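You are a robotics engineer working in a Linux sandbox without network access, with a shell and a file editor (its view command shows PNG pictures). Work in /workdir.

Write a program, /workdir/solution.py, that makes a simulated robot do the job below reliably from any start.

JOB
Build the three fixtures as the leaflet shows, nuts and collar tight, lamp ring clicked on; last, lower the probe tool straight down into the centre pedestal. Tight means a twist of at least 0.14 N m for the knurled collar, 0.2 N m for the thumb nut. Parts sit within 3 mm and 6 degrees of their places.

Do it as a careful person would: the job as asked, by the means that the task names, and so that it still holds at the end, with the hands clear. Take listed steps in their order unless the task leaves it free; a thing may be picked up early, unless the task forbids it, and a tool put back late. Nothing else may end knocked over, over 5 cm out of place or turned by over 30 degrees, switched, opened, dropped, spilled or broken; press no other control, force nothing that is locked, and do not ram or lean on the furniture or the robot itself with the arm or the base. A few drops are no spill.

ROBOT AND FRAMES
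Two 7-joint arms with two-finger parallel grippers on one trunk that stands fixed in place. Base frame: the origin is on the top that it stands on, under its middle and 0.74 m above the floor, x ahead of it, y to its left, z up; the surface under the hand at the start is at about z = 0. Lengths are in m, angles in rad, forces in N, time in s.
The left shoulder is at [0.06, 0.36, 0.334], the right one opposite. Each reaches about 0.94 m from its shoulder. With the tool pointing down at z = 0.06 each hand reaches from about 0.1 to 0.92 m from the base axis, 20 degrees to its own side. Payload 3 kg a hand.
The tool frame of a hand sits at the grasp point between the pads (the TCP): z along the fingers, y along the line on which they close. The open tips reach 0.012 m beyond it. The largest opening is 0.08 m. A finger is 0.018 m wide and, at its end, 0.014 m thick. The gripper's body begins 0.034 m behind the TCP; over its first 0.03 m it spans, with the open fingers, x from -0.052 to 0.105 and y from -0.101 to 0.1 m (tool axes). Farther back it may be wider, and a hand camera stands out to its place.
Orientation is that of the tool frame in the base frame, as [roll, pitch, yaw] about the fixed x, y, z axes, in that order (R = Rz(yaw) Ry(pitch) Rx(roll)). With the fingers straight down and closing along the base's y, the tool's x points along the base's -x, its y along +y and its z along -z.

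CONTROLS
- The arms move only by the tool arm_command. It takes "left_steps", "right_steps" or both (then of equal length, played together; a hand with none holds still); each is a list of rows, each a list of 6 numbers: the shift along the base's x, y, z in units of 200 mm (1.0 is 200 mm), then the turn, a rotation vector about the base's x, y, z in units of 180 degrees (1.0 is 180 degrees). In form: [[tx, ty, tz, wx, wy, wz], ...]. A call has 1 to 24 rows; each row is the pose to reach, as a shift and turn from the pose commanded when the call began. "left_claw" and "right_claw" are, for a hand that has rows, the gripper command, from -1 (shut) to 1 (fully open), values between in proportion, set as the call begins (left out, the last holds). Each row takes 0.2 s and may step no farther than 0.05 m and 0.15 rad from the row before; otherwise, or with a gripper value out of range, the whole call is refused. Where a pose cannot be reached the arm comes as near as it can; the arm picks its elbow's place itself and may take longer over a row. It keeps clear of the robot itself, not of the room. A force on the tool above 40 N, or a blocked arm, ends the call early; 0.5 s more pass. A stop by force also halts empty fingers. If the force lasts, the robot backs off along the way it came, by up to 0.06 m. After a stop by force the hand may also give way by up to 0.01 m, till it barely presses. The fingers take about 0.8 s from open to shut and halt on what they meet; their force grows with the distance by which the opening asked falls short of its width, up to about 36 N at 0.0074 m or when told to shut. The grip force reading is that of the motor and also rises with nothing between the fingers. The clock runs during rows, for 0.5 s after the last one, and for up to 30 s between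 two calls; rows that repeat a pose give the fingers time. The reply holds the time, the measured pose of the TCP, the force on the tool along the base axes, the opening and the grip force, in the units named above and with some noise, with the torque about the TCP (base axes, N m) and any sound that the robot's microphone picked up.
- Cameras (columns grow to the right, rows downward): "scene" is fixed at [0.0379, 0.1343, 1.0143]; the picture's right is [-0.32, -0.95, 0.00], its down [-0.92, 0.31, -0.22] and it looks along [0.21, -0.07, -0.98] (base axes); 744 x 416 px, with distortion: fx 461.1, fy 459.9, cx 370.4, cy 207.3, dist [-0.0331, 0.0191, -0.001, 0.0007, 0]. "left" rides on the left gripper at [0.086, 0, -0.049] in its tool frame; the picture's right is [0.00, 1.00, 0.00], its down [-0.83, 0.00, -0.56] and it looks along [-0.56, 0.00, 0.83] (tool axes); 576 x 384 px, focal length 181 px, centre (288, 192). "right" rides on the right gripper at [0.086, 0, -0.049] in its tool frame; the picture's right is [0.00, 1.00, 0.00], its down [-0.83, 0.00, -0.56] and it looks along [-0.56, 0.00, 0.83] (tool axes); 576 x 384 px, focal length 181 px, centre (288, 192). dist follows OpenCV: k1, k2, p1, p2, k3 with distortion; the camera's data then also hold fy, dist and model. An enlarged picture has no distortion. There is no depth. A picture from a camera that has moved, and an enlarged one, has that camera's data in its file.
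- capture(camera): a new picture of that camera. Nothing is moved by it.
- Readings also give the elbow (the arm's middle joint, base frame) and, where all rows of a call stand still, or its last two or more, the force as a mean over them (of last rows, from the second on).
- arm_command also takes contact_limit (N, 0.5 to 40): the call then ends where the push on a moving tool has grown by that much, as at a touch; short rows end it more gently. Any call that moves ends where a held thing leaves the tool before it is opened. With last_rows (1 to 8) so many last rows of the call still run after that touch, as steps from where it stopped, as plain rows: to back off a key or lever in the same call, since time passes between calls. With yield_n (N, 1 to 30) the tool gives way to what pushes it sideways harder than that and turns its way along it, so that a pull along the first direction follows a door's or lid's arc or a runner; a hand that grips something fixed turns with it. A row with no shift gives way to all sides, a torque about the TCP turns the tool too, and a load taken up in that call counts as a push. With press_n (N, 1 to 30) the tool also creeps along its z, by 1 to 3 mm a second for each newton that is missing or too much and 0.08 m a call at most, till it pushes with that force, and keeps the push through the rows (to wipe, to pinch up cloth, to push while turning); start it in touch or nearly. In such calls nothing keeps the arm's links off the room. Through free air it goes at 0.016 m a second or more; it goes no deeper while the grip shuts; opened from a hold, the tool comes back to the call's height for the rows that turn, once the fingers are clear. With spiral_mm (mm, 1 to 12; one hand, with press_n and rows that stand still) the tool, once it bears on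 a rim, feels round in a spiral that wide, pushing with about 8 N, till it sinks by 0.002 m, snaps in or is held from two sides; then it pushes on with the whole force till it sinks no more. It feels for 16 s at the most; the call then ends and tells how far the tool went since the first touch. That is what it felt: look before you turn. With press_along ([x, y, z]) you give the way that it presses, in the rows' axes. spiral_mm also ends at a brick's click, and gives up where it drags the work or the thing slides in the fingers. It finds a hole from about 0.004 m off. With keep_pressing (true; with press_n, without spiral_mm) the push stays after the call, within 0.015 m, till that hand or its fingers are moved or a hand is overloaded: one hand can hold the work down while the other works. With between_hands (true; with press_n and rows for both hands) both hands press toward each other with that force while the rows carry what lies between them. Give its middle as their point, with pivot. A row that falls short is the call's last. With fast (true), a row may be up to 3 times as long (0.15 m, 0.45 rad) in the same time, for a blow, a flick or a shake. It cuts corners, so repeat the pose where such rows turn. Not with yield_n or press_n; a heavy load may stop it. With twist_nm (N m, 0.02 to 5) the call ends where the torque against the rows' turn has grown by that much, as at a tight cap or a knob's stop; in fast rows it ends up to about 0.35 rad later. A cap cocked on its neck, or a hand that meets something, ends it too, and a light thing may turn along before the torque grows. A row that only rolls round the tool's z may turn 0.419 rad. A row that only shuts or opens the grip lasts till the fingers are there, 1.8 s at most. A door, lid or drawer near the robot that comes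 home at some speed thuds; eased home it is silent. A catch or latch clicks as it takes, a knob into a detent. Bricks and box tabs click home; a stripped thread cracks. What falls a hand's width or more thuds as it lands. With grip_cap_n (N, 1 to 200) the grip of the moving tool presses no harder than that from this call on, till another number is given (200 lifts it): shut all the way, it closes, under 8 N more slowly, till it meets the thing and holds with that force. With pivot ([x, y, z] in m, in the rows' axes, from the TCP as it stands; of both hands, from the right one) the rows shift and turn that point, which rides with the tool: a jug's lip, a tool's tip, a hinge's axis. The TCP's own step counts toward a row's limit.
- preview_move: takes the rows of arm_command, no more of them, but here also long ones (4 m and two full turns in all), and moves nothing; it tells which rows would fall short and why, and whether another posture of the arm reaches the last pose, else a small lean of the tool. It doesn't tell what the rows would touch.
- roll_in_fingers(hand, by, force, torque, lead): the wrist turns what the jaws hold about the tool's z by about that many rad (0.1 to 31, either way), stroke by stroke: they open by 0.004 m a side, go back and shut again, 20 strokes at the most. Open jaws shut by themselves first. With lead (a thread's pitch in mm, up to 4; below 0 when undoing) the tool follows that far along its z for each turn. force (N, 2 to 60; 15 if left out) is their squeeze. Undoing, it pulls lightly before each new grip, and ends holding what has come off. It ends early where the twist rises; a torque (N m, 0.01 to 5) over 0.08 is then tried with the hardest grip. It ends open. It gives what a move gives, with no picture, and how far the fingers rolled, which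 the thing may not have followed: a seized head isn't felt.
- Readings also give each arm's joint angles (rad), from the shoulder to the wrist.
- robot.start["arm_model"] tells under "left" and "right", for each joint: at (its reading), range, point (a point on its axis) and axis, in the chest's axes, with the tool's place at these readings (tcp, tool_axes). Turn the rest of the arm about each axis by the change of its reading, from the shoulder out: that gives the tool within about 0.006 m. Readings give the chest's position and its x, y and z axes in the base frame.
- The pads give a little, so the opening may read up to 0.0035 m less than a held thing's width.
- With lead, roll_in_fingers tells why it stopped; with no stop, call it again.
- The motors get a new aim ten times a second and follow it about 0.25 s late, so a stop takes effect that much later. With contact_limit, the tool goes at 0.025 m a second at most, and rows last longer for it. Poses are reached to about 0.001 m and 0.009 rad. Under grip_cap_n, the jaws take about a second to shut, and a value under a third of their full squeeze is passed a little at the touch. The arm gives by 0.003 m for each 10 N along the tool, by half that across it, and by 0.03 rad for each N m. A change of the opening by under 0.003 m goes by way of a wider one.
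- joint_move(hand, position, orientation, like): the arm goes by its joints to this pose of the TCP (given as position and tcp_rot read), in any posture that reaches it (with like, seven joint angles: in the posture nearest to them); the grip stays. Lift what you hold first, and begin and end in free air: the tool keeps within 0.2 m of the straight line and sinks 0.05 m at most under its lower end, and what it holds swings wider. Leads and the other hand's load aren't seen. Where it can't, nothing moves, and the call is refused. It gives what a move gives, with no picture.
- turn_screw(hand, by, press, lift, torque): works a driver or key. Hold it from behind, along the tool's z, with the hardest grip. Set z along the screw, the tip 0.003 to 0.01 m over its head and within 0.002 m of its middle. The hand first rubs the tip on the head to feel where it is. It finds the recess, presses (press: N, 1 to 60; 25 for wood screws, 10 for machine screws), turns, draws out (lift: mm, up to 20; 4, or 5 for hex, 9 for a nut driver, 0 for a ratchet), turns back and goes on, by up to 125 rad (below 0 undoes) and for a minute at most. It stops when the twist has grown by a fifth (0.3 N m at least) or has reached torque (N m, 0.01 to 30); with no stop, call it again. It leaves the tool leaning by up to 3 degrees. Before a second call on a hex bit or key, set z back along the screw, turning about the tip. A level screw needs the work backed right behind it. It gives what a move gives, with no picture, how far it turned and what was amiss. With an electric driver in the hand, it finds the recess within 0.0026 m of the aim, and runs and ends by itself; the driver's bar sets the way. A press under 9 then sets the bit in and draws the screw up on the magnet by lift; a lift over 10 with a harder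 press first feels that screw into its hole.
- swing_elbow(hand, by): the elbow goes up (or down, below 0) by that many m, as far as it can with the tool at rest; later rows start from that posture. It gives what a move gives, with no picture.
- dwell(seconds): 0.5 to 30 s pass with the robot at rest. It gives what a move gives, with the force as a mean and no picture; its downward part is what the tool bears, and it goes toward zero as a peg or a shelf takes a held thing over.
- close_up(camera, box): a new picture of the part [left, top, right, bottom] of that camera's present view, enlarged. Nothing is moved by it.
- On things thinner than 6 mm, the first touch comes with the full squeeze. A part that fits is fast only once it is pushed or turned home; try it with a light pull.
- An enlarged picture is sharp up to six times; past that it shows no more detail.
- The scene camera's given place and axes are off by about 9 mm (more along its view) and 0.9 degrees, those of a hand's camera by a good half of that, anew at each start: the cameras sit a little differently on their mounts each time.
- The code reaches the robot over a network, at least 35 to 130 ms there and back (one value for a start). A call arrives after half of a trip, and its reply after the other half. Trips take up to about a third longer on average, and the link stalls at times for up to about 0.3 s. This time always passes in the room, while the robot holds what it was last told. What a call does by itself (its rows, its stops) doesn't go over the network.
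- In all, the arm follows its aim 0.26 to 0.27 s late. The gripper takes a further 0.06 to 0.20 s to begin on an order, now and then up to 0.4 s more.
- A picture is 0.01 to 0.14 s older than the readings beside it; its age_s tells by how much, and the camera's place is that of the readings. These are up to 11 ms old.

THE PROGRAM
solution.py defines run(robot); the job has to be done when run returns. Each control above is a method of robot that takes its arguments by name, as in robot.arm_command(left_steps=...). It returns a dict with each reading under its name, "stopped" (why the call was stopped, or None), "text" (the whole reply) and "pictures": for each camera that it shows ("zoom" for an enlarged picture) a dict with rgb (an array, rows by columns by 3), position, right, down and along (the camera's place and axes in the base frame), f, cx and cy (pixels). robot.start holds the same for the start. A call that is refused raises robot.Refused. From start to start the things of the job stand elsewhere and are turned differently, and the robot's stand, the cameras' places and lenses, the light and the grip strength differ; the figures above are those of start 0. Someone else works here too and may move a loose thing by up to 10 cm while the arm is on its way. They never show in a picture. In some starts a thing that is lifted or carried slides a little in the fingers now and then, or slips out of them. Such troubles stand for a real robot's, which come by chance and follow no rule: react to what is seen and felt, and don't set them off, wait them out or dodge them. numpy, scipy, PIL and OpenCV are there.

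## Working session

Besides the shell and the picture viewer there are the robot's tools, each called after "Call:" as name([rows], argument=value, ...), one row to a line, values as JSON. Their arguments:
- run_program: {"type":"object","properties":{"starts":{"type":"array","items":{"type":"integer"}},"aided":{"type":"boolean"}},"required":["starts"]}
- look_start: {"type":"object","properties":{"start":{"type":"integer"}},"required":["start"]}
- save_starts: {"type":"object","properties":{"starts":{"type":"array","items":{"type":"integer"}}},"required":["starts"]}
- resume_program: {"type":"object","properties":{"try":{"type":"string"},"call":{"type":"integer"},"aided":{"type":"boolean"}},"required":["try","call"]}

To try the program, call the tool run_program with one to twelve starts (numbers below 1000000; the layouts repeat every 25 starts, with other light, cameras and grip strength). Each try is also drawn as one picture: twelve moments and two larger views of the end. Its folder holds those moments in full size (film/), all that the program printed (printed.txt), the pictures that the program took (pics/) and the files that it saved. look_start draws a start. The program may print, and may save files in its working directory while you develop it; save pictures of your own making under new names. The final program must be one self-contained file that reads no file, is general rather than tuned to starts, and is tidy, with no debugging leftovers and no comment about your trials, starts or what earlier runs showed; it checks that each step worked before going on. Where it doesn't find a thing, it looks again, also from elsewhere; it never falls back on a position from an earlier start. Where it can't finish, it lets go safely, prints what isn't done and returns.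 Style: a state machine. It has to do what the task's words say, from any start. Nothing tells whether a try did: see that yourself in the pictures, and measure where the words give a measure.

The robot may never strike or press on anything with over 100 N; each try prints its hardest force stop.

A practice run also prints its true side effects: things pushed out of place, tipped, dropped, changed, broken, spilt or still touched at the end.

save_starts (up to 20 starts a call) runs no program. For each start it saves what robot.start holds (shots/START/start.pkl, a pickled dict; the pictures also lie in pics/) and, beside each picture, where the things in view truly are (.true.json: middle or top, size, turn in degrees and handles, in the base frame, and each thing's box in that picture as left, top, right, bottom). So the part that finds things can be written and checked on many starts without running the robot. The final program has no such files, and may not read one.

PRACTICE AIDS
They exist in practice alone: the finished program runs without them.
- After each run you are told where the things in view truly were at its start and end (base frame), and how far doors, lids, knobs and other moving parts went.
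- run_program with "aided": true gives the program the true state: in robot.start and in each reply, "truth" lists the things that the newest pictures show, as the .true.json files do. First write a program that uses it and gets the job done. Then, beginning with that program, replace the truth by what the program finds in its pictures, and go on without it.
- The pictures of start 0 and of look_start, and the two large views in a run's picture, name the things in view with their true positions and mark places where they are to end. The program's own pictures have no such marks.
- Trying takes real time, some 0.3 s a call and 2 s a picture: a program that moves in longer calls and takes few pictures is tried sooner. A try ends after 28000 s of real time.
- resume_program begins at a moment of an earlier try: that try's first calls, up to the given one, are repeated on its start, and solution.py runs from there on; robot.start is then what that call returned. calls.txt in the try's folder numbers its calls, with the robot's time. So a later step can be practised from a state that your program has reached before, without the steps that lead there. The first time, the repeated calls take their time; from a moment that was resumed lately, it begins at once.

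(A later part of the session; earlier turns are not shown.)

```bash
cd /workdir && ls && wc -l src/*.py hooks.py x.py solution.py && cat x.py
```

```text
__pycache__
body.py
build.sh
cache
cal0.py
dev.py
hooks.py
k2.py
kin.py
lg
lib0.py
meas.py
meas2.py
meas3.py
meas4.py
mont.py
mount0.pkl
mounts.pkl
pics
runs
shots
solution.py
src
start0
t1.py
t2.py
t3.py
t4.py
v
vis0.py
x.py
   165 src/a_head.py
    90 src/b_parts.py
   241 src/c_fit.py
   155 src/d_find.py
   251 src/e_arm.py
   241 src/f_plan.py
   427 src/g_job.py
   103 hooks.py
     1 x.py
  1674 solution.py
  3348 total
del STEPS[3:5]
```

```bash
cd /workdir && cat src/g_job.py
```

```text
# ---------------------------------------------------------------- the job

State = Enum("State", "SURVEY CALIBRATE MAP NEXT_STEP SEARCH INSPECT PLAN APPROACH DRAG GRASP CARRY RECOVER "
                      "ALIGN INSERT SCREW CLICK RELEASE CHECK GIVE_UP RETIRE DONE")

# Camera places (x, y to the arm's own side, z) and leans from which an arm overlooks its half of the table.
LOOKOUTS = (((0.31, 0.27, 0.36), 20 * DEG), ((0.42, 0.37, 0.38), 30 * DEG), ((0.33, 0.12, 0.36), 20 * DEG))
TILES = [(left, top, left + 192, top + 128) for left in (96, 288) for top in (0, 128)]
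# The order in which things are looked for, and the side of the table that is tried first.
INVENTORY = ((PARTS_RACK, 0), (TOOL_RACK, 1), (NUTS[0], 0), (NUTS[1], 1), (BLUE_RING, 0), (LAMP_RING, 0), (HOUSING, 1),
             (PEDESTAL, 1), (NEST, 1), (ROTARY, 0), (STEEL, 0), (STAND, 0), (CELL, 0), (COLLAR, 0))
# Half the side of a patch of table that is searched at once, and the middles of the patches that cover the table.
PATCH = 0.13
PATCHES = [np.array([x, y, 0]) for x in (0.13, 0.39) for y in (-0.48, -0.24, 0, 0.24, 0.48)]
ATTEMPTS = 10


class Job:
    """The state machine. Each state is the method of its name and returns the next state."""

    def __init__(self, robot):
        self.link = Link(robot)
        self.arms = [Arm(self.link, hand) for hand in HANDS]
        self.scene = Scene(self.arms)
        self.tiles, self.overviews = {}, {}
        self.done, self.failures, self.fastened, self.problem = 0, 0, False, ""
        self.chosen, self.held, self.lost_at, self.unreachable = None, None, None, []

    def run(self, state=State.SURVEY):
        while state is not State.DONE:
            state = self.enter(state)

    def enter(self, state):
        return getattr(self, state.name.lower())()

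    @property
    def step(self):
        return STEPS[self.done]

    @property
    def part(self):
        return self.step.part

    @property
    def arm(self):
        return self.chosen.arm

    def retry(self, problem, state):
        """Notes a setback and goes on in that state, unless there have been too many."""
        print(f"{self.part.name}: {problem}")
        self.failures, self.problem = self.failures + 1, problem
        return state if self.failures < ATTEMPTS else State.GIVE_UP

    # ------------------------------------------------------------ moving and looking

    def travel(self, arm, *path, opening=None, rest=2):
        """Goes up, across and down to the first pose, ready for the others. Returns why it was stopped, or None."""
        load = (self.part, self.held) if self.held else None
        route = self.scene.route(arm, arm.aim, arm.joints, list(path), max(arm.opening, opening or 0), load)
        if route is None:
            return "no clear way"
        stopped = np.linalg.norm(route.up.p - arm.aim.p) > 2 * MM and arm.move(route.up, speed=0.12)
        stopped = stopped or arm.swing(route.over, route.joints_over)
        if not stopped and len(path) > 1 and not arm.can_follow(*path):
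            return "out of reach"
        return stopped or arm.move(path[0], opening=opening, rest=rest)

    def park(self, arm):
        rest = hand_pose((0.36, 0.64 * arm.side, 0.28), 20 * DEG * arm.side)
        if np.linalg.norm(arm.pose.p - rest.p) > 0.01:
            self.travel(arm, rest, rest=0)

    def make_way(self, arm):
        self.park(self.arms[arm is self.arms[0]])

    def overlook(self, arm, number):
        """Pictures of the arm's half of the table from one of the lookouts."""
        place, lean = LOOKOUTS[number]
        arm.move(arm.pose.shifted(UP * max(0.33 - arm.pose.p[2], 0)), arm.eye_at(np.multiply(place, (1, arm.side, 1)), 0, lean), rest=3)
        self.tiles[arm] = [arm.shoot(window) for window in TILES]

    def scan(self, arm, spot):
        """Views of the patch of table round the spot."""
        self.make_way(arm)
        way = spot - arm.base
        eye = arm.base + unit(way) * np.clip(np.linalg.norm(way), 0.2, 0.36) + UP * 0.3
        if self.travel(arm, arm.eye_at(eye, arm.bearing(spot), 25 * DEG), opening=FULL_OPENING, rest=3):
            return []
        corners = np.array([(-1, -1, 0), (-1, 1, 0), (1, -1, 0), (1, 1, 0)]) * (PATCH + self.part.size) / 2
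        return [arm.view(arm.look(spot + middle + corners)) for middle in corners]

    def spot(self, kind, arm, zone=None):
        """Looks for a thing in the arm's newest overview and enters it in the scene."""
        zone = np.array([(0.08, 0), (0.53, 0.52 * arm.side)]) if zone is None else zone
        finder = find_rack if kind in (PARTS_RACK, TOOL_RACK, STAND) else find_loose
        others = self.scene.others(kind, *{STAND: [STEEL], STEEL: [STAND]}.get(kind, ()))
        fit = finder(kind, [arm.view(shot) for shot in self.tiles[arm]], zone, others)
        if fit:
            self.scene[kind] = fit.pose
            for part, u, z in SLOTS.get(kind, ()):
                self.scene[part] = fit.pose * Pose((u * MM, 0, z * MM))
        return bool(fit)

    def sight(self, arm, *things, margin=6 * MM):
        """A close view of these things (kind, pose)."""
        points = np.vstack([pose.to_world(kind.skin[::5]) for kind, pose in things])
        return arm.view(arm.look(np.vstack([points + offset for offset in step_grid((margin, margin), (margin, margin), 0)])))

    def refine(self, kind, guess, views, shift, also=()):
        """The pose of a resting thing that may be so far from the guess."""
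        views = [view.behind(self.scene.blockers(kind, guess.p) + list(also)) for view in views]
        swing = min(shift / kind.size, 6 * DEG) if kind.period else 0
        steps = step_grid((shift, 0.75 * MM), (shift, 0.75 * MM), 0, 0, 0, swing and (swing, 1.5 * DEG))
        spread = [shift, shift, 0.15 * MM, 0.003, 0.003, swing]
        return search_shape(kind.shape, guess, views, steps, spread, keep=2)

    def slanted(self, kind, guess, views):
        """The pose of a thing that may lie on or against another."""
        level = Pose.level(guess.p + UP * 6 * MM, guess.yaw)
        steps = step_grid((7.5 * MM, 1.5 * MM), (7.5 * MM, 1.5 * MM), (6 * MM, 1.5 * MM), (24 * DEG, 8 * DEG), (24 * DEG, 8 * DEG), 0)
        return search_shape(kind.shape, level, views, steps, [3 * MM] * 3 + [0.15] * 3, level.R, keep=6)

    def in_hand(self, view):
        """The held part's fit."""
        guess, shape, frame = view.hand * self.held, self.part.shape, (view.hand.R, view.hand.p)
        spread = np.array([0.5 * MM, 0.25 * MM, 0.3 * MM, 0.004, 0.01, 0.004 * bool(self.part.period)])
        firm = fit_shape(shape, guess, [view], spread, 1.2 * MM, *frame)
        steps = step_grid((4 * MM, MM), 0, (8 * MM, MM), 0, (12 * DEG, 3 * DEG), 0)
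        slid = search_shape(shape, guess, [view], steps, spread * [2, 1, 10, 1, 6, 1], *frame)
        log('    slid', firm.support, slid.support, view.hand.to_local(slid.pose.p) * 1000 - self.held.p * 1000, turn_of(guess.R.T @ slid.pose.R) / DEG)
        return slid if slid.support > firm.support + 0.25 else firm

    def convincing(self, fit):
        """Whether a close look confirms a pose. Less is asked after each setback, as the light may be poor."""
        return fit.support > max(0.74 - 0.05 * self.failures, 0.55)

    def holding(self):
        return -4.5 * MM < self.arm.opening - self.chosen.grip.width < 1.5 * MM

    # ------------------------------------------------------------ getting to know the table

    def place_leaflet(self):
        self.scene[LEAFLET] = find_leaflet([arm.view(shot) for arm, shot in self.overviews.items()], self.scene[BASE_PLATE]).pose

    def survey(self):
        for number in range(len(LOOKOUTS)):
            for arm in self.arms:
                self.overlook(arm, number)
                self.overviews[arm] = arm.shoot()
                arm.shots.append(self.overviews[arm])
            for arm in self.arms:
                views = [arm.view(self.overviews[arm])]
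                fits = [fit_shape(BASE_PLATE.shape, pose, views, [0.01, 0.01, 0, 0, 0, 0.05], 6 * MM)
                        for pose in islice(candidates(BASE_PLATE, views, np.array([(0.15, -0.3), (0.5, 0.3)])), 3)]
                best = max(fits, key=lambda fit: fit.support, default=None)
                if best and best.support > 0.35:
                    self.scene[BASE_PLATE] = Pose.level(best.pose.p * [1, 1, 0], wrap(best.pose.yaw + np.pi / 2, np.pi) - np.pi / 2)
                    self.place_leaflet()
                    return State.CALIBRATE
        self.problem = "the base plate was not found"
        return State.GIVE_UP

    def calibrate(self):
        plates = []
        for arm in self.arms:
            self.make_way(arm)
            plate, shots = self.scene[BASE_PLATE], []
            row = plate.R[:, 0] * np.sign(plate.R[1, 0]) * arm.side
            for along, roll in ((0.12, 50), (0, 50), (0, -50), (0, -150), (-0.12, -60)):
                point = plate.p + along * row + UP * 0.115
                pose = hand_pose(point, arm.bearing(point) + roll * DEG * arm.side)
                arm.move(*([] if shots else [pose.shifted(UP * 0.06)]), pose, rest=3)
                shots.append(arm.shoot((156, 62, 420, 238)))
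            arm.shots += shots
            arm.match_readings()
            result = calibrate([arm.view(shot) for shot in shots], plate)
            if result is None:
                self.problem = "the hand cameras could not be calibrated on the base plate"
                return State.GIVE_UP
            arm.mount, self.scene[BASE_PLATE] = result
            plates.append(result[1])
            arm.move(arm.pose.shifted(UP * 0.08))
        self.scene[BASE_PLATE] = Pose.level((plates[0].p + plates[1].p) / 2, plates[0].yaw + wrap(plates[1].yaw - plates[0].yaw) / 2)
        return State.MAP

    def map(self):
        self.place_leaflet()
        for kind, side in INVENTORY:
            if not self.spot(kind, self.arms[side]) and kind is not STAND:
                self.spot(kind, self.arms[1 - side])
        return State.NEXT_STEP

    # ------------------------------------------------------------ fetching a part

    def next_step(self):
        if self.done == len(STEPS):
            return State.RETIRE
        self.failures, self.unreachable = 0, []
        self.fastened = not (self.step.twist or self.step.click)
        if self.part not in self.scene.things:
            return State.SEARCH
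        return State.INSPECT if self.part is STEEL else State.PLAN

    def inspect(self):
        """Measures the part from two sides, since it may lie at a slant."""
        guess, views = self.scene[self.part], []
        for arm, pose in self.scene.viewpoints(self.part):
            if views and (len(views) == 2 or abs(wrap(pose.yaw - views[0].hand.yaw)) < 55 * DEG):
                continue
            self.make_way(arm)
            if not self.travel(arm, pose):
                views.append(self.sight(arm, (self.part, guess), margin=15 * MM))
        fit = self.slanted(self.part, guess, views)
        if not self.convincing(fit):
            return self.retry("it is not where it was", State.SEARCH)
        self.scene[self.part] = fit.pose
        return State.PLAN

    def search(self):
        """Looks for the part round its last place with either arm, then all over the table."""
        known = self.scene.things.pop(self.part, None)
        centre = self.lost_at if self.lost_at is not None else (known.pose if known else self.scene[BASE_PLATE]).p * [1, 1, 0]
        self.lost_at = None
        patches = sorted(PATCHES, key=lambda patch: np.linalg.norm(patch - centre))
        for spot, rank in [(centre, 0), (centre, 1)] + [(patch, rank) for rank in (0, 1) for patch in patches]:
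            views = self.scan(sorted(self.arms, key=lambda arm: np.linalg.norm(spot - arm.base))[rank], spot)
            fits = [find_loose(self.part, views, spot[:2] + [[-PATCH], [PATCH]], self.scene.others(*[STAND] * (self.part is STEEL)), foot)
                    for foot in (0, BASE_PLATE.face) if views]
            fits += [self.refine(self.part, known.pose, views, 3 * MM)] if known and views else []
            fit = max((fit for fit in fits if fit and fit.support > 0.5), key=lambda fit: fit.support, default=None)
            if fit:
                self.scene[self.part] = fit.pose
                return State.INSPECT if self.part is STEEL else State.PLAN
        self.problem = "it was not found"
        return State.GIVE_UP

    def feasible(self, plan):
        """Whether the arm has a way to the part and on to its goal."""
        arm, opening = plan.arm, plan.grip.width + CLEARANCE
        pick, place = self.scene[self.part] * plan.grip.pose, plan.goal * plan.grip.pose
        if any(arm is other and np.linalg.norm(turn_of(pose.R.T @ pick.R)) < 4 * DEG and np.linalg.norm(pose.p - pick.p) < 8 * MM
               for other, pose in self.unreachable):
            return False
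        way = self.scene.route(arm, arm.aim, arm.joints, self.descent(plan), opening)
        return bool(way and (plan.purpose is Purpose.DRAG or self.scene.route(
            arm, pick, way.joints_at_end, [place.shifted(UP * self.lift(plan)), place], opening, (self.part, plan.grip.pose.inv()))))

    def descent(self, plan):
        pick = self.scene[self.part] * plan.grip.pose
        return [pick * HOVER, pick] + [plan.goal * plan.grip.pose] * (plan.purpose is Purpose.DRAG)

    def lift(self, plan):
        return self.step.depth + 16 * MM if plan.purpose is Purpose.SEAT else 14 * MM

    def seated(self, pose):
        error = self.scene.seat(self.step).inv() * pose
        swing = abs(wrap(error.yaw, self.part.period)) if self.part.period else 0
        return np.linalg.norm(error.p) < 2.3 * MM and max(swing, error.tilt) < 4.5 * DEG

    def plan(self):
        step, scene = self.step, self.scene
        if self.fastened and self.seated(scene[self.part]):
            self.done += 1
            return State.NEXT_STEP
        places = scene.places(step)
        plans = chain(scene.assembly_plans(step, scene[self.part], places), scene.fetch_plans(step, places), scene.drag_plans(step))
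        self.chosen = next(filter(self.feasible, plans), None)
        if self.chosen:
            return State.APPROACH
        self.problem = "there is no way to grip it"
        return State.GIVE_UP

    def approach(self):
        guess, grip = self.scene[self.part], self.chosen.grip
        self.make_way(self.arm)
        stopped = self.travel(self.arm, *self.descent(self.chosen), opening=grip.width + CLEARANCE)
        if stopped:
            self.unreachable.append((self.arm, guess * grip.pose))
            return self.retry(f"the arm did not get there ({stopped})", State.PLAN)
        view = self.sight(self.arm, (self.part, guess))
        fits = [self.refine(self.part, pose, [view], 6 * MM) for pose in half_turns(self.part, guess)]
        fit = max(fits, key=lambda fit: fit.support)
        if not self.convincing(fit):
            return self.retry("it is not where it was", State.SEARCH)
        self.scene[self.part] = fit.pose
        points = self.scene.obstacles(self.part, near=fit.pose.p)
        if fit is not fits[0] or self.scene.effort(self.arm, fit.pose, grip, points) == np.inf:
            return self.retry("it needs another grip", State.PLAN)
        return State.DRAG if self.chosen.purpose is Purpose.DRAG else State.GRASP

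    def drag(self):
        arm, pose = self.arm, self.scene[self.part]
        start, shift = pose * self.chosen.grip.pose, (self.chosen.goal.p - pose.p) * [1, 1, 0]
        arm.settle(start.shifted(UP * 4 * MM), start.R[:, 2])
        arm.touch(start.shifted(-UP * 6 * MM), 3)
        stopped = arm.move(arm.aim.shifted(shift), speed=0.03, press_n=5, press_along=[0, 0, -1])
        self.scene[self.part] = pose.shifted((arm.pose.p - start.p) * [1, 1, 0])
        arm.move(arm.aim.shifted(UP * 8 * MM), arm.aim.shifted(UP * 8 * MM) * HOVER, speed=0.08, rest=2)
        return self.retry("it could not be slid", State.SEARCH) if stopped else State.CHECK

    def grasp(self):
        arm, grip = self.arm, self.chosen.grip
        hand = self.scene[self.part] * grip.pose
        arm.settle(hand * Pose(UP * (self.part.height + TIP + 3 * MM - grip.pose.p[2]) / grip.pose.R[2, 2]), hand.R[:, 2])
        if arm.touch(hand, 6):
            arm.move(hand * HOVER, speed=0.1)
            return self.retry("the fingers met something on their way down", State.APPROACH)
        arm.set_opening(0)
        if not self.holding():
            arm.set_opening(grip.width + CLEARANCE)
            arm.move(hand * HOVER, speed=0.1)
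            return self.retry("the fingers did not close on it", State.APPROACH)
        self.held = grip.pose.inv().shifted(arm.pose.to_local(hand.p) * [1, 0, 1])
        return State.CARRY

    def carry(self):
        place = self.chosen.goal * self.held.inv()
        if self.travel(self.arm, place.shifted(UP * self.lift(self.chosen)), place) or not self.holding():
            return State.RECOVER
        if self.chosen.purpose is Purpose.SEAT:
            return State.ALIGN
        self.arm.touch(place.shifted(-UP * 4 * MM), 3)
        return State.RELEASE

    def recover(self):
        """After a carry that went wrong: takes the part back, or looks for it if it has left the fingers."""
        arm = self.arm
        if self.holding():
            self.unreachable.append((arm, self.scene[self.part] * self.chosen.grip.pose))
            self.chosen = self.chosen._replace(goal=self.scene[self.part], purpose=Purpose.FETCH)
            return self.retry("the way was blocked", State.CARRY)
        self.lost_at, self.held = (arm.pose * self.held).p * [1, 1, 0], None
        arm.move(arm.pose * HOVER, speed=0.1)
        return self.retry("it slipped out of the fingers", State.SEARCH)

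    # ------------------------------------------------------------ putting it in

    def align(self):
        """Measures the held part and its host in one picture."""
        step, arm, goal = self.step, self.arm, self.chosen.goal
        host = self.scene[step.host]
        on_plate = step.host is BASE_PLATE
        view = self.sight(arm, (self.part, arm.pose * self.held), (self.part, goal) if on_plate else (step.host, host))
        held = self.in_hand(view)
        self.held = view.hand.inv() * held.pose
        if not on_plate:
            fit = self.refine(step.host, host, [view], MM, [(held.pose, self.part.shape)])
            if fit.support > 0.55:
                self.scene[step.host] = fit.pose
        self.chosen = self.chosen._replace(goal=Pose(self.scene.seat(step).p, goal.R))
        return State.INSERT

    def height(self):
        """How far the held part is above its goal."""
        return (self.arm.pose * self.held).p[2] - self.chosen.goal.p[2]

    def insert(self):
        step, arm = self.step, self.arm
        seated, allowed = self.chosen.goal * self.held.inv(), step.thread + 2.2 * MM
        arm.settle(seated.shifted(UP * (step.depth + 1.5 * MM)))
        arm.touch(seated.shifted(-UP * 6 * MM), 7)
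        before = np.inf
        while self.holding() and allowed < self.height() < before - 1.5 * MM:
            before = self.height()
            arm.move(arm.aim, rest=2, press_n=10, press_along=[0, 0, -1], spiral_mm=min(2 + self.failures, 4))
        if not self.holding():
            return State.RECOVER
        if self.height() > allowed:
            arm.move(arm.aim.shifted(UP * (self.lift(self.chosen) - self.height())), speed=0.04, rest=2)
            return self.retry("it did not go in", State.ALIGN)
        return State.SCREW if step.twist else State.CLICK if step.click else State.RELEASE

    def screw(self):
        for _ in range(5):
            reply = self.link.call("roll_in_fingers", hand=self.arm.hand, by=31, force=20, torque=self.step.twist * 1.5, lead=1.0)
            self.arm.aim = self.arm.pose
            if reply["stopped"] or "stopped:" in reply["text"]:
                break
        self.fastened = "rose to the torque" in reply["text"]
        return State.RELEASE

    def click(self):
        self.arm.move(self.arm.aim, rest=10, press_n=self.step.click)
        self.fastened = True
        return State.RELEASE

    def release(self):
        arm, goal = self.arm, self.chosen.goal
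        self.scene[self.part] = Pose(np.r_[(arm.pose * self.held).p[:2], goal.p[2]], goal.R)
        self.held = None
        arm.set_opening(max(self.chosen.grip.width + CLEARANCE, arm.opening))
        arm.move(arm.pose * HOVER, speed=0.08, rest=2)
        return State.CHECK

    def check(self):
        """Looks at the part where it was left."""
        guess, purpose = self.scene[self.part], self.chosen.purpose
        fit = self.refine(self.part, guess, [self.sight(self.arm, (self.part, guess))], (9 if purpose is Purpose.DRAG else 3) * MM)
        if not self.convincing(fit):
            return self.retry("it is not where it was left", State.INSPECT if purpose is Purpose.SEAT else State.SEARCH)
        self.scene[self.part] = fit.pose
        if purpose is Purpose.SEAT and not (self.fastened and self.seated(fit.pose)):
            return self.retry("it is not firmly in its place", State.INSPECT)
        return State.PLAN

    # ------------------------------------------------------------ ending

    def give_up(self):
        """Puts back what the hand holds, and tells what is left to do."""
        if self.held and self.holding():
            place = self.scene[self.part] * self.held.inv()
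            self.travel(self.arm, place.shifted(UP * 14 * MM))
            self.arm.touch(self.arm.aim.shifted(-UP * (self.arm.aim * self.held).p[2]), 3)
            self.arm.set_opening(self.chosen.grip.width + CLEARANCE)
        self.held = None
        print(f"Stopped at the {self.part.name}: {self.problem}.")
        print("Not done:", ", ".join(step.part.name for step in STEPS[self.done:]))
        return State.RETIRE

    def retire(self):
        for arm in self.arms:
            self.park(arm)
        return State.DONE


def run(robot):
    Job(robot).run()
```

```bash
cd /workdir && cat src/a_head.py src/b_parts.py src/e_arm.py
```

```text
"""Builds the three fixtures of the FIXTURE ROW leaflet with two arms and their hand cameras."""
from collections import namedtuple
from copy import copy
from enum import Enum
from itertools import chain, islice

import cv2
import numpy as np
from scipy.optimize import least_squares
from scipy.spatial import cKDTree
from scipy.spatial.transform import Rotation

MM = 0.001
DEG = np.pi / 180
UP = np.array([0.0, 0.0, 1.0])
HANDS = ("left", "right")


# ---------------------------------------------------------------- geometry

def turn(vector):
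    return Rotation.from_rotvec(vector).as_matrix()


def turn_of(matrix):
    return Rotation.from_matrix(matrix).as_rotvec()


def wrap(angle, period=2 * np.pi):
    return (angle + period / 2) % period - period / 2


def unit(vector):
    return vector / np.linalg.norm(vector, axis=-1, keepdims=True)


class Pose:
    """A rigid placement: a position p and a rotation R."""

    def __init__(self, p=(0, 0, 0), R=None):
        self.p = np.array(p, float)
        self.R = np.eye(3) if R is None else R

    @staticmethod
    def level(p, yaw):
        return Pose(p, turn(UP * yaw))

    def __mul__(self, other):
        return Pose(self.p + self.R @ other.p, self.R @ other.R)

    def inv(self):
        return Pose(-self.p @ self.R, self.R.T)

    def to_world(self, points):
        return np.asarray(points) @ self.R.T + self.p

    def to_local(self, points):
        return (np.asarray(points) - self.p) @ self.R

    def shifted(self, offset):
        return Pose(self.p + offset, self.R)

    @property
    def yaw(self):
        return np.arctan2(self.R[1, 0] - self.R[0, 1], self.R[0, 0] + self.R[1, 1])

    @property
    def tilt(self):
        return np.arccos(np.clip(self.R[2, 2], -1, 1))


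class Prism:
    """An upright prism with a rounded-rectangle outline, given in mm.

    kind: "solid" has edges and hides things, "bulk" only hides things,
    "rim" is the mouth of a hole and "line" is a printed outline.
    """

    def __init__(self, kind, u, v, half_u, half_v, corner, low, high):
        self.kind = kind
        self.centre = np.array([u, v]) * MM
        self.half = np.array([half_u, half_v]) * MM
        self.corner, self.low, self.high = corner * MM, low * MM, high * MM

    def outline(self, spacing):
        """Points round the outline and the outward normal at each."""
        a, b = self.half - self.corner
        points, normals = [], []
        for k, (su, sv) in enumerate(((1, 1), (-1, 1), (-1, -1), (1, -1))):
            if self.corner > 0.4 * MM:
                n = max(int(self.corner * np.pi / 2 / spacing), 5 if max(a, b) < 1e-6 else 1)
                angle = (k + (np.arange(n) + 0.5) / n) * np.pi / 2
                normals.append(np.c_[np.cos(angle), np.sin(angle)])
                points.append([su * a, sv * b] + self.corner * normals[-1])
            normal = np.array([(su - sv) / 2, (su + sv) / 2])
            half_side, along = (a, [1, 0]) if normal[1] else (b, [0, 1])
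            n = int(2 * half_side / spacing + 0.5)
            if n:
                steps = ((np.arange(n) + 0.5) / n * 2 - 1) * half_side
                normals.append(np.tile(normal, (n, 1)))
                points.append(normal * self.half + steps[:, None] * along)
        return np.vstack(points) + self.centre, np.vstack(normals)

    def distance(self, points):
        """Signed distance of points (last axis x, y, z) from the prism."""
        q = np.abs(points[..., :2] - self.centre) - (self.half - self.corner)
        side = np.linalg.norm(np.maximum(q, 0), axis=-1) + np.minimum(q.max(-1), 0) - self.corner
        ends = np.maximum(self.low - points[..., 2], points[..., 2] - self.high)
        return np.hypot(np.maximum(side, 0), np.maximum(ends, 0)) + np.minimum(np.maximum(side, ends), 0)


def box(half_u, half_v, corner, low, high, u=0, v=0, kind="solid"):
    return Prism(kind, u, v, half_u, half_v, corner, low, high)


def rod(radius, low, high, u=0, v=0, kind="solid"):
    return Prism(kind, u, v, radius, radius, radius, low, high)


def hole(radius, z, u=0, v=0):
    return Prism("rim", u, v, radius, radius, radius, z, z)


def pocket(half_u, half_v, corner, z, u=0, v=0, kind="rim"):
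    return Prism(kind, u, v, half_u, half_v, corner, z, z)


def bodies(shape):
    return [prism for prism in shape if prism.kind in ("solid", "bulk")]


def shape_size(shape):
    """How far the shape reaches from its upright axis."""
    return max(np.linalg.norm(np.abs(p.centre) + p.half - p.corner) + p.corner for p in shape)


def moved(shape, u, z):
    """A copy of the shape, shifted by so many mm."""
    return [Prism(p.kind, p.centre[0] / MM + u, p.centre[1] / MM, *p.half / MM, p.corner / MM, p.low / MM + z, p.high / MM + z)
            for p in shape]


def skin(shape, spacing=3 * MM):
    """Points spread over the walls and tops of a shape."""
    points = []
    for prism in bodies(shape):
        rim = prism.outline(spacing)[0]
        for z in np.linspace(prism.low, prism.high, int((prism.high - prism.low) / (8 * MM)) + 2):
            points.append(np.c_[rim, np.full(len(rim), z)])
        top = step_grid(*((half, 8 * MM) for half in prism.half), 0) + np.r_[prism.centre, prism.high]
        points.append(top[prism.distance(top) < 1e-6])
    return np.vstack(points)


def distance(shape, points):
    """Signed distance of each point from the shape."""
    return np.min([prism.distance(points) for prism in bodies(shape)], 0)


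def step_grid(*ranges):
    """All combinations of the ranges, each a (limit, stride) pair or 0."""
    lines = [np.arange(-round(r[0] / r[1]), round(r[0] / r[1]) + 1) * r[1] if r else [0.0] for r in ranges]
    return np.stack(np.meshgrid(*lines, indexing="ij"), -1).reshape(-1, len(ranges))


# ---------------------------------------------------------------- the things of the job
# Sizes in mm. A thing's frame has its origin under its middle, u along the row and v away from the robot.

class Kind:
    """What a thing looks like.

    face: the height of the outline by which it is searched for.
    period: the turn after which it looks the same (0 for a round thing).
    paint: a prism inside it, on whose outline the colour is read.
    tint: its colour against the table's, as log red/green and log blue/green.
    """

    def __init__(self, name, shape, face=0, period=360, paint=None, tint=(0, 0)):
        self.name, self.shape, self.paint, self.tint = name, shape, paint, np.array(tint)
        self.face, self.period = face * MM, period * DEG
        self.height = max(prism.high for prism in shape)
        self.size = shape_size(shape)
        self.skin = skin(shape)


RUST, BRASS, RED = (0.6, -0.38), (0.22, -0.7), (1.2, 0.08)
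BASE_PLATE = Kind("base plate", [
    box(178.4, 58.3, 0, 0, 12, v=0.6), pocket(46.7, 26.7, 0, 12, u=-118, kind="line"),
    pocket(31.7, 40.75, 0, 12, v=11, kind="line"), pocket(52.7, 26.7, 0, 12, u=122, kind="line"),
    rod(2.5, 12, 20.5, -158, -18, "bulk"), rod(2.5, 12, 22, -22.2, 0, "bulk"), rod(2.5, 12, 22, 22.2, 0, "bulk"),
    rod(2.5, 12, 19.5, 106, 0, "bulk"), rod(3, 12, 37, -86.2, 0, "bulk"), rod(3, 12, 38, 158.7, 0, "bulk")],
    12, 360, pocket(170, 50, 0, 10))
PARTS_RACK = Kind("parts rack", [box(84.5, 16.5, 0, 3, 13.5), box(98.5, 16.6, 0, 0, 3)],
                  13.5, 180, pocket(80, 13, 0, 8), RUST)
TOOL_RACK = Kind("tool rack", [box(84, 14, 0, 38.4, 49.5), box(98, 14, 0, 0, 3),
                               box(3, 14, 0, 3, 38.4, u=-81), box(3, 14, 0, 3, 38.4, u=81)],
                 49.5, 180, pocket(80, 11, 0, 42), RUST)
LEAFLET = Kind("leaflet", [box(210, 148.5, 0, -1, 0, v=148.5)])
LEAFLET_SLOPE = 62 * DEG
STAND = Kind("plate stand", [box(28, 15, 0, 0, 3), box(2, 15, 0, 3, 11, u=-11), box(2, 15, 0, 3, 11, u=11)],
             3, 180, pocket(25, 12, 0, 2), RUST)

ROTARY = Kind("rotary base", [
    box(46, 26, 3, 0, 12), hole(10.3, 12, -14), hole(3.7, 12, 32), hole(2.8, 12, -40, -18),
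    rod(1.9, 12, 16.3, -30, 12), rod(1.9, 12, 16.3, 2, -12)], 12, 360, pocket(42, 22, 0, 9))
NEST = Kind("nest base", [
    box(51.8, 25.9, 3, 0, 12.6), pocket(31.4, 20.45, 0, 12.6, u=-16), hole(3, 8.6, -16), hole(3.55, 12.6, 36.5)],
    12.6, 360, pocket(48, 22, 0, 9))
PEDESTAL = Kind("pedestal block", [
    box(30.4, 39.9, 3, 0, 5.1), box(13.4, 13.4, 0, 5.1, 33.5, v=-11), rod(11, 33.5, 39.7, 0, -11),
    hole(8.85, 39.7, 0, -11), rod(9.1, 5.1, 15, 0, 25.3), hole(7.5, 15, 0, 25.3),
    hole(3.1, 5.1, -22.5, -11), hole(3.1, 5.1, 22.5, -11)], 5.1, 360, pocket(27, 36, 0, 4))
HOUSING = Kind("reader housing", [
    box(30.8, 19.9, 4, 0, 14.4), pocket(26.9, 16, 2, 14.4), hole(2.9, 12.9, 16, 5)],
    14.4, 360, pocket(26, 16, 0, 12), (0.12, -0.7))
STEEL = Kind("steel plate", [
    box(21.8, 18.9, 2, 0, 4.9), hole(10.7, 4.9), hole(2.75, 4.9, -16, 12), hole(2.75, 4.9, 16, -12)],
    4.9, 180, pocket(18, 15, 8, 4))
NUTS = [Kind(name, [rod(12.2, 7, 16.9), hole(3.25, 16.9), rod(7.4, 0, 7)], 16.9, 0, hole(8, 15), BRASS)
        for name in ("first thumb nut", "second thumb nut")]
BLUE_RING = Kind("blue ring", [rod(14.9, 0, 9), hole(10.95, 9)], 9, 0, hole(13, 8), (-0.68, 0.56))
LAMP_RING = Kind("lamp ring", [rod(11.3, 0, 10), hole(3.1, 10)], 10, 0, hole(7.5, 9), RED)
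COLLAR = Kind("knurled collar", [rod(13.6, 0, 13), hole(8.75, 13)], 13, 0, hole(11.2, 12))
CELL = Kind("green cell", [rod(7.05, 0, 23.6), rod(2.15, 23.6, 25)], 23.6, 0, hole(3, 22))
CHROME = Kind("chrome barrel", [rod(9.9, 0, 36), hole(7.15, 36)], 36, 0, hole(8.5, 35))
CORE = Kind("brass core", [rod(8.9, 23.7, 30.8), pocket(1.75, 4.5, 0, 30.8), rod(6.8, 0, 23.7)],
            30.8, 180, hole(6.5, 29), BRASS)
CONTACT = Kind("spring contact", [rod(5.4, 0, 37), rod(1.7, 37, 40.3)], 37, 0, hole(3.5, 25), RED)
BARREL = Kind("pedestal barrel", [rod(8.5, 0, 62), hole(2.5, 62)], 62, 0, hole(5.5, 60))
PROBE = Kind("probe tool", [
    box(14.6, 9.9, 3.5, 51.5, 64), box(9.1, 7.8, 0, 47, 51.5), box(6.35, 6.35, 0, 35.4, 47), rod(1.1, 0, 35.4),
    pocket(3.8, 5.7, 0, 64, u=-8.3), pocket(3.8, 5.7, 0, 64, u=8.3), box(20.5, 1.5, 0, 54, 58, kind="bulk")],
    64, 180, pocket(11, 7, 0, 60))
KEY = Kind("key tool", [
    box(15.7, 10.7, 3.5, 45.2, 61.3), box(10.8, 9.1, 0, 39.6, 45.2), box(8.35, 8.35, 0, 24.5, 39.6),
    box(1.33, 3.9, 0, 0, 24.5), pocket(3.8, 5.7, 0, 61.3, u=-9.5), pocket(3.8, 5.7, 0, 61.3, u=9.5),
    box(21.5, 1.5, 0, 50, 54, kind="bulk")], 61.3, 180, pocket(12, 8, 0, 57))
STYLUS = Kind("stylus tool", [
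    box(13.8, 10.35, 3.5, 53.6, 68.7), box(8.9, 8.9, 0, 49, 53.6), box(7.1, 7.1, 0, 38, 49), rod(2.44, 0, 38),
    pocket(3.8, 5.7, 0, 68.7, u=-7.55), pocket(3.8, 5.7, 0, 68.7, u=7.55), box(19.5, 1.5, 0, 58, 62, kind="bulk")],
    68.7, 180, pocket(10, 7, 0, 64))


# What each rack holds: the part, its place along the rack and the height of its foot.
SLOTS = {PARTS_RACK: ((CHROME, -63, 4), (CORE, -21, 4), (CONTACT, 21, 4), (BARREL, 63, 4)),
         TOOL_RACK: ((PROBE, -56, 14.5), (KEY, 0, 25.5), (STYLUS, 56, 12))}


class Thing:
    """A thing of some kind and where it was last seen."""

    def __init__(self, kind, pose):
        self.kind, self.pose, self.points = kind, pose, pose.to_world(kind.skin)


# ---------------------------------------------------------------- the arms

# The hand frame is the tool frame turned over: z runs up the fingers, the camera sits at -x.
FLIP = np.diag([-1.0, 1.0, -1.0])
CAMERA = Pose([-0.086, 0, 0.049], turn([0, -np.arcsin(0.5617), 0]) @ np.array([[0, 1, 0], [1, 0, 0], [0, 0, -1.0]]))
FOCAL, PICTURE = 181.1, np.array([576, 384])
FULL_OPENING = 80 * MM
TIP = 12 * MM


def gripper(opening):
    """The hand as prisms in the hand frame, the two fingertips last."""
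    half = opening / MM / 2
    shape = [box(32, 101, 12, 34, 100, kind="bulk"), box(12, 20, 2, 39, 75, u=41, kind="bulk"),
             box(10, 13, 2, 42, 72, u=-86, kind="bulk"), box(38, 13, 2, 54, 75, u=-70, kind="bulk"),
             rod(55, 100, 250, kind="bulk")]
    for half_u, half_v, low, high in ((10.5, 13, 18, 34), (10.5, 10, 5, 18), (9, 7, -12, 5)):
        shape += [box(half_u, half_v, 1, low, high, v=side * (half + half_v), kind="bulk") for side in (-1, 1)]
    return shape


def hand_pose(p, yaw, lean=0.0):
    """lean > 0 points the fingers toward the camera's side."""
    return Pose(p, turn(UP * yaw) @ turn([0, lean, 0]))


Shot = namedtuple("Shot", "picture pose opening")


class Link:
    """The robot with its newest readings."""

    def __init__(self, robot):
        self.robot, self.readings = robot, robot.start

    def call(self, control, **arguments):
        reply = getattr(self.robot, control)(**arguments)
        if "left_position" in reply:
            self.readings = reply
        return reply


class Chain:
    """The seven joints of an arm."""

    def __init__(self, model, chest):
        self.at, self.axes = np.array(model["at"]), unit(np.array(model["axis"]))
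        self.points = np.add(model["point"], chest)
        self.low, self.high = np.transpose(model["range"]) + [[0.02], [-0.02]]
        self.hand = Pose(np.add(model["tcp"], chest), Rotation.from_matrix(np.transpose(model["tool_axes"])).as_matrix() @ FLIP)

    def forward(self, joints):
        """The hand's pose, and how it changes with each joint."""
        link, axes, points = Pose(), [], []
        for R, axis, point in zip(turn(self.axes * (joints - self.at)[:, None]), self.axes, self.points):
            axes.append(link.R @ axis)
            points.append(link.to_world(point))
            link = link * Pose(point - R @ point, R)
        hand = link * self.hand
        return hand, np.hstack([np.cross(axes, hand.p - points) / 0.3, axes]).T

    def solve(self, pose, joints):
        """The joint angles near these that reach the pose, or None."""
        for _ in range(25):
            hand, slope = self.forward(joints)
            miss = np.r_[(pose.p - hand.p) / 0.3, turn_of(pose.R @ hand.R.T)]
            if np.linalg.norm(miss) < 0.004:
                return joints
            for _ in range(2):
                change = slope.T @ np.linalg.solve(slope @ slope.T + 3e-4 * np.eye(6), miss)
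                slope = slope * ~((joints <= self.low) & (change < 0) | (joints >= self.high) & (change > 0))
            joints = np.clip(joints + change * min(1, 0.3 / np.abs(change).max()), self.low, self.high)
        return None

    def follow(self, joints, poses):
        """The joint angles after going through the poses, or None."""
        for pose in poses:
            if joints is not None:
                joints = self.solve(pose, joints)
        return joints


class Arm:
    """One arm with its gripper and camera. Its poses are hand frames; aim is the one last commanded."""

    def __init__(self, link, hand):
        self.link, self.hand = link, hand
        self.side = 1 if hand == "left" else -1
        start = link.robot.start
        self.chain = Chain(start["arm_model"][hand], start["chest position"])
        self.shoulder = self.chain.points[0]
        self.base = self.shoulder * [1, 1, 0]
        self.mount, self.aim = CAMERA, self.pose
        self.shots = [Shot(start["pictures"][hand], self.pose, self.opening)]
        self.match_readings()

    def reading(self, name):
        return self.link.readings[f"{self.hand}_{name}"]

    @property
    def pose(self):
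        R = Rotation.from_euler("xyz", self.reading("tcp_rot")).as_matrix()
        return Pose(self.reading("position"), R @ FLIP)

    @property
    def opening(self):
        return self.reading("opening")

    @property
    def joints(self):
        return np.array(self.reading("joint angles"))

    def bearing(self, point):
        return np.arctan2(point[1] - self.base[1], point[0] - self.base[0])

    def roll(self, pose):
        """The hand's yaw as seen from the arm's base, on the branch that the last joint can reach."""
        middle = -45 * DEG * self.side
        return wrap(pose.yaw - self.bearing(pose.p) - middle) + middle

    def between(self, a, b, stride):
        """Poses from a to b along an arc round the arm's base, no more than the stride (shift, turn) apart."""
        ends = np.array([np.r_[np.linalg.norm((pose.p - self.base)[:2]), self.bearing(pose.p), pose.p[2], self.roll(pose),
                               turn_of(turn(-UP * pose.yaw) @ pose.R)] for pose in (a, b)])
        change = ends[1] - ends[0]
        if abs(wrap(change[3])) < 25 * DEG:
            change[3] = wrap(change[3])
        length = np.linalg.norm(change[:3] * [1, ends[:, 0].max(), 1])
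        angle = np.hypot(change[1] + change[3], np.linalg.norm(change[4:])) + 0.3 * np.linalg.norm(change[4:])
        n = max(int(np.ceil(max(length / stride[0], angle / stride[1]))), 1)
        rows = ends[0] + np.arange(1, n + 1)[:, None] / n * change
        return [Pose(self.base + [r * np.cos(bearing), r * np.sin(bearing), z], turn(UP * (bearing + roll)) @ turn(swing))
                for r, bearing, z, roll, *swing in rows]

    def trace(self, path, stride=(0.03, 0.3)):
        poses = list(path[:1])
        for pose in path[1:]:
            poses += self.between(poses[-1], pose, stride)
        return poses

    def posture(self, path):
        """Joint angles at the start and the end of the path, with the elbow upright, or None."""
        seed = np.array([-self.side * self.bearing(path[0].p), 0, 0, 2.4, 0, 0.7, self.side * self.roll(path[0])])
        first = self.chain.solve(path[0], seed)
        last = self.chain.follow(first, self.trace(path))
        if last is None or max(first[3], last[3]) > self.chain.high[3] - 0.015 or abs(last[2]) > 0.9:
            return None
        return first, last

    def steps(self, start, poses):
        rows = [np.r_[(pose.p - start.p) / 0.2, turn_of(pose.R @ start.R.T) / np.pi] for pose in poses]
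        return {f"{self.hand}_steps": np.round(rows, 6).tolist()}

    def move(self, *path, opening=None, speed=0.22, rest=0, **options):
        """Goes through the poses of the path and rests there for so many rows. Returns why it was stopped, or None."""
        poses = self.trace((self.aim,) + path, (speed * 0.2, 0.14))
        poses += poses[-1:] * rest
        if opening is not None:
            options[f"{self.hand}_claw"] = float(np.clip(2 * opening / FULL_OPENING - 1, -1, 1))
        for k in range(0, len(poses) - 1, 24):
            reply = self.link.call("arm_command", **self.steps(poses[k], poses[k + 1:k + 25]), **options)
            stopped = reply["stopped"] or ("out of reach" if "out of reach" in reply["text"] else None)
            if stopped:
                break
        self.aim, way = poses[-1], poses[-1].p - poses[0].p
        if stopped and "contact_limit" in options:
            self.aim = self.aim.shifted(way * ((self.pose.p - self.aim.p) @ way) / (way @ way))
        if "press_n" in options or np.linalg.norm(self.aim.p - self.pose.p) > 5 * MM:
            self.aim = self.pose
        return stopped

    def swing(self, goal, joints):
        """Goes to the goal by turning the joints evenly to these angles. Returns why it was stopped, or None."""
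        legs = int(np.abs(joints - self.joints)[:6].max() / 1.1) + 1
        for number, like in enumerate(np.linspace(self.joints, joints, legs + 1)[1:], 1):
            pose = goal if number == legs else self.chain.forward(like)[0]
            try:
                stopped = self.link.call("joint_move", hand=self.hand, position=pose.p.tolist(), like=like.tolist(),
                                         orientation=Rotation.from_matrix(pose.R @ FLIP).as_euler("xyz").tolist())["stopped"]
            except self.link.robot.Refused as refusal:
                return str(refusal)
            self.aim = self.pose if stopped else pose
            if stopped:
                return stopped
        return None

    def settle(self, pose, above=UP):
        """Comes down to the pose in shrinking steps and works off what is missing, as finely as the arm steps."""
        gap = np.linalg.norm(pose.p - self.aim.p)
        self.move(*[pose.shifted(above * back * MM) for back in (20, 9, 4, 1.5, 0) if back * MM < max(gap - MM, 5 * MM)])
        raised = pose.shifted(above * 2 * MM)
        for share in (0.3, 0.6, 0.6):
            miss, swing = self.pose.p - pose.p, turn_of(self.pose.R @ pose.R.T)
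            if np.abs(miss).max() < 0.75 * MM and np.abs(swing).max() < 0.5 * DEG:
                break
            self.aim = Pose(pose.p + share * miss, turn(share * swing) @ pose.R)
            self.move(raised, pose, raised, pose)

    def touch(self, pose, force):
        """Creeps toward the pose until it meets that force. Returns why it was stopped, or None."""
        return self.move(pose, speed=0.0125, contact_limit=force)

    def set_opening(self, opening):
        return self.move(self.aim, opening=opening)

    def slack(self, pose):
        """A quick measure of how far the pose is from the limits of the elbow and the last joint."""
        flange, axis = pose.to_world(UP * 0.207), pose.R[:, 2]
        inward = self.shoulder + UP * 0.1 - flange
        span = np.linalg.norm(flange + 0.088 * unit(inward - axis * (inward @ axis)) - self.shoulder)
        return min(span - 0.221, (0.705 - span) / 2, (155 * DEG - abs(self.roll(pose) + 45 * DEG * self.side)) / 10)

    def can_follow(self, *path):
        poses = self.trace((self.aim,) + path)
        return "every row is in reach" in self.link.call("preview_move", **self.steps(poses[0], poses[1:25]))["text"]

    def eye_at(self, point, yaw, lean=0.0):
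        """The hand pose that puts the camera at the point."""
        pose = hand_pose((0, 0, 0), yaw, lean)
        return pose.shifted(point - (pose * CAMERA).p)

    def match_readings(self):
        """Finds by how much the places given with the pictures differ from the arm's readings."""
        given = [given_camera(shot.picture) for shot in self.shots]
        misses = [camera.p - (shot.pose * CAMERA).p for camera, shot in zip(given, self.shots)]
        rows = [np.c_[np.eye(3), camera.R[:, 2]] for camera in given] + [[0, 0, 0.1, 0]]
        x = np.linalg.lstsq(np.vstack(rows), np.r_[np.concatenate(misses), 0], rcond=None)[0]
        self.bias, self.given_mount = x[:3], CAMERA * Pose(UP * x[3])

    def view(self, shot):
        hand = given_camera(shot.picture).shifted(-self.bias) * self.given_mount.inv()
        return View(shot.picture, hand, self.mount, [(hand, gripper(shot.opening))])

    def shoot(self, window=None):
        """A picture, or an enlarged window (left, top, right, bottom) of it."""
        if window is None:
            picture = self.link.call("capture", camera=self.hand)["pictures"][self.hand]
        else:
            picture = self.link.call("close_up", camera=self.hand, box=[int(x) for x in window])["pictures"]["zoom"]
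        return Shot(picture, self.pose, self.opening)

    def look(self, points, margin=4):
        """The sharpest picture that shows all the points."""
        q = (self.pose * self.mount).to_local(np.atleast_2d(points))
        pixels = np.clip(PICTURE / 2 + FOCAL * q[:, :2] / np.maximum(q[:, 2:], 0.01), 0, PICTURE)
        low, high = pixels.min(0) - margin, pixels.max(0) + margin
        size = np.ceil(np.clip(((high - low) / PICTURE).max(), 1 / 6, 1) * 192) * PICTURE / 192
        corner = np.clip(np.round((low + high - size) / 2), 0, PICTURE - size)
        return self.shoot(np.r_[corner, corner + size])
```

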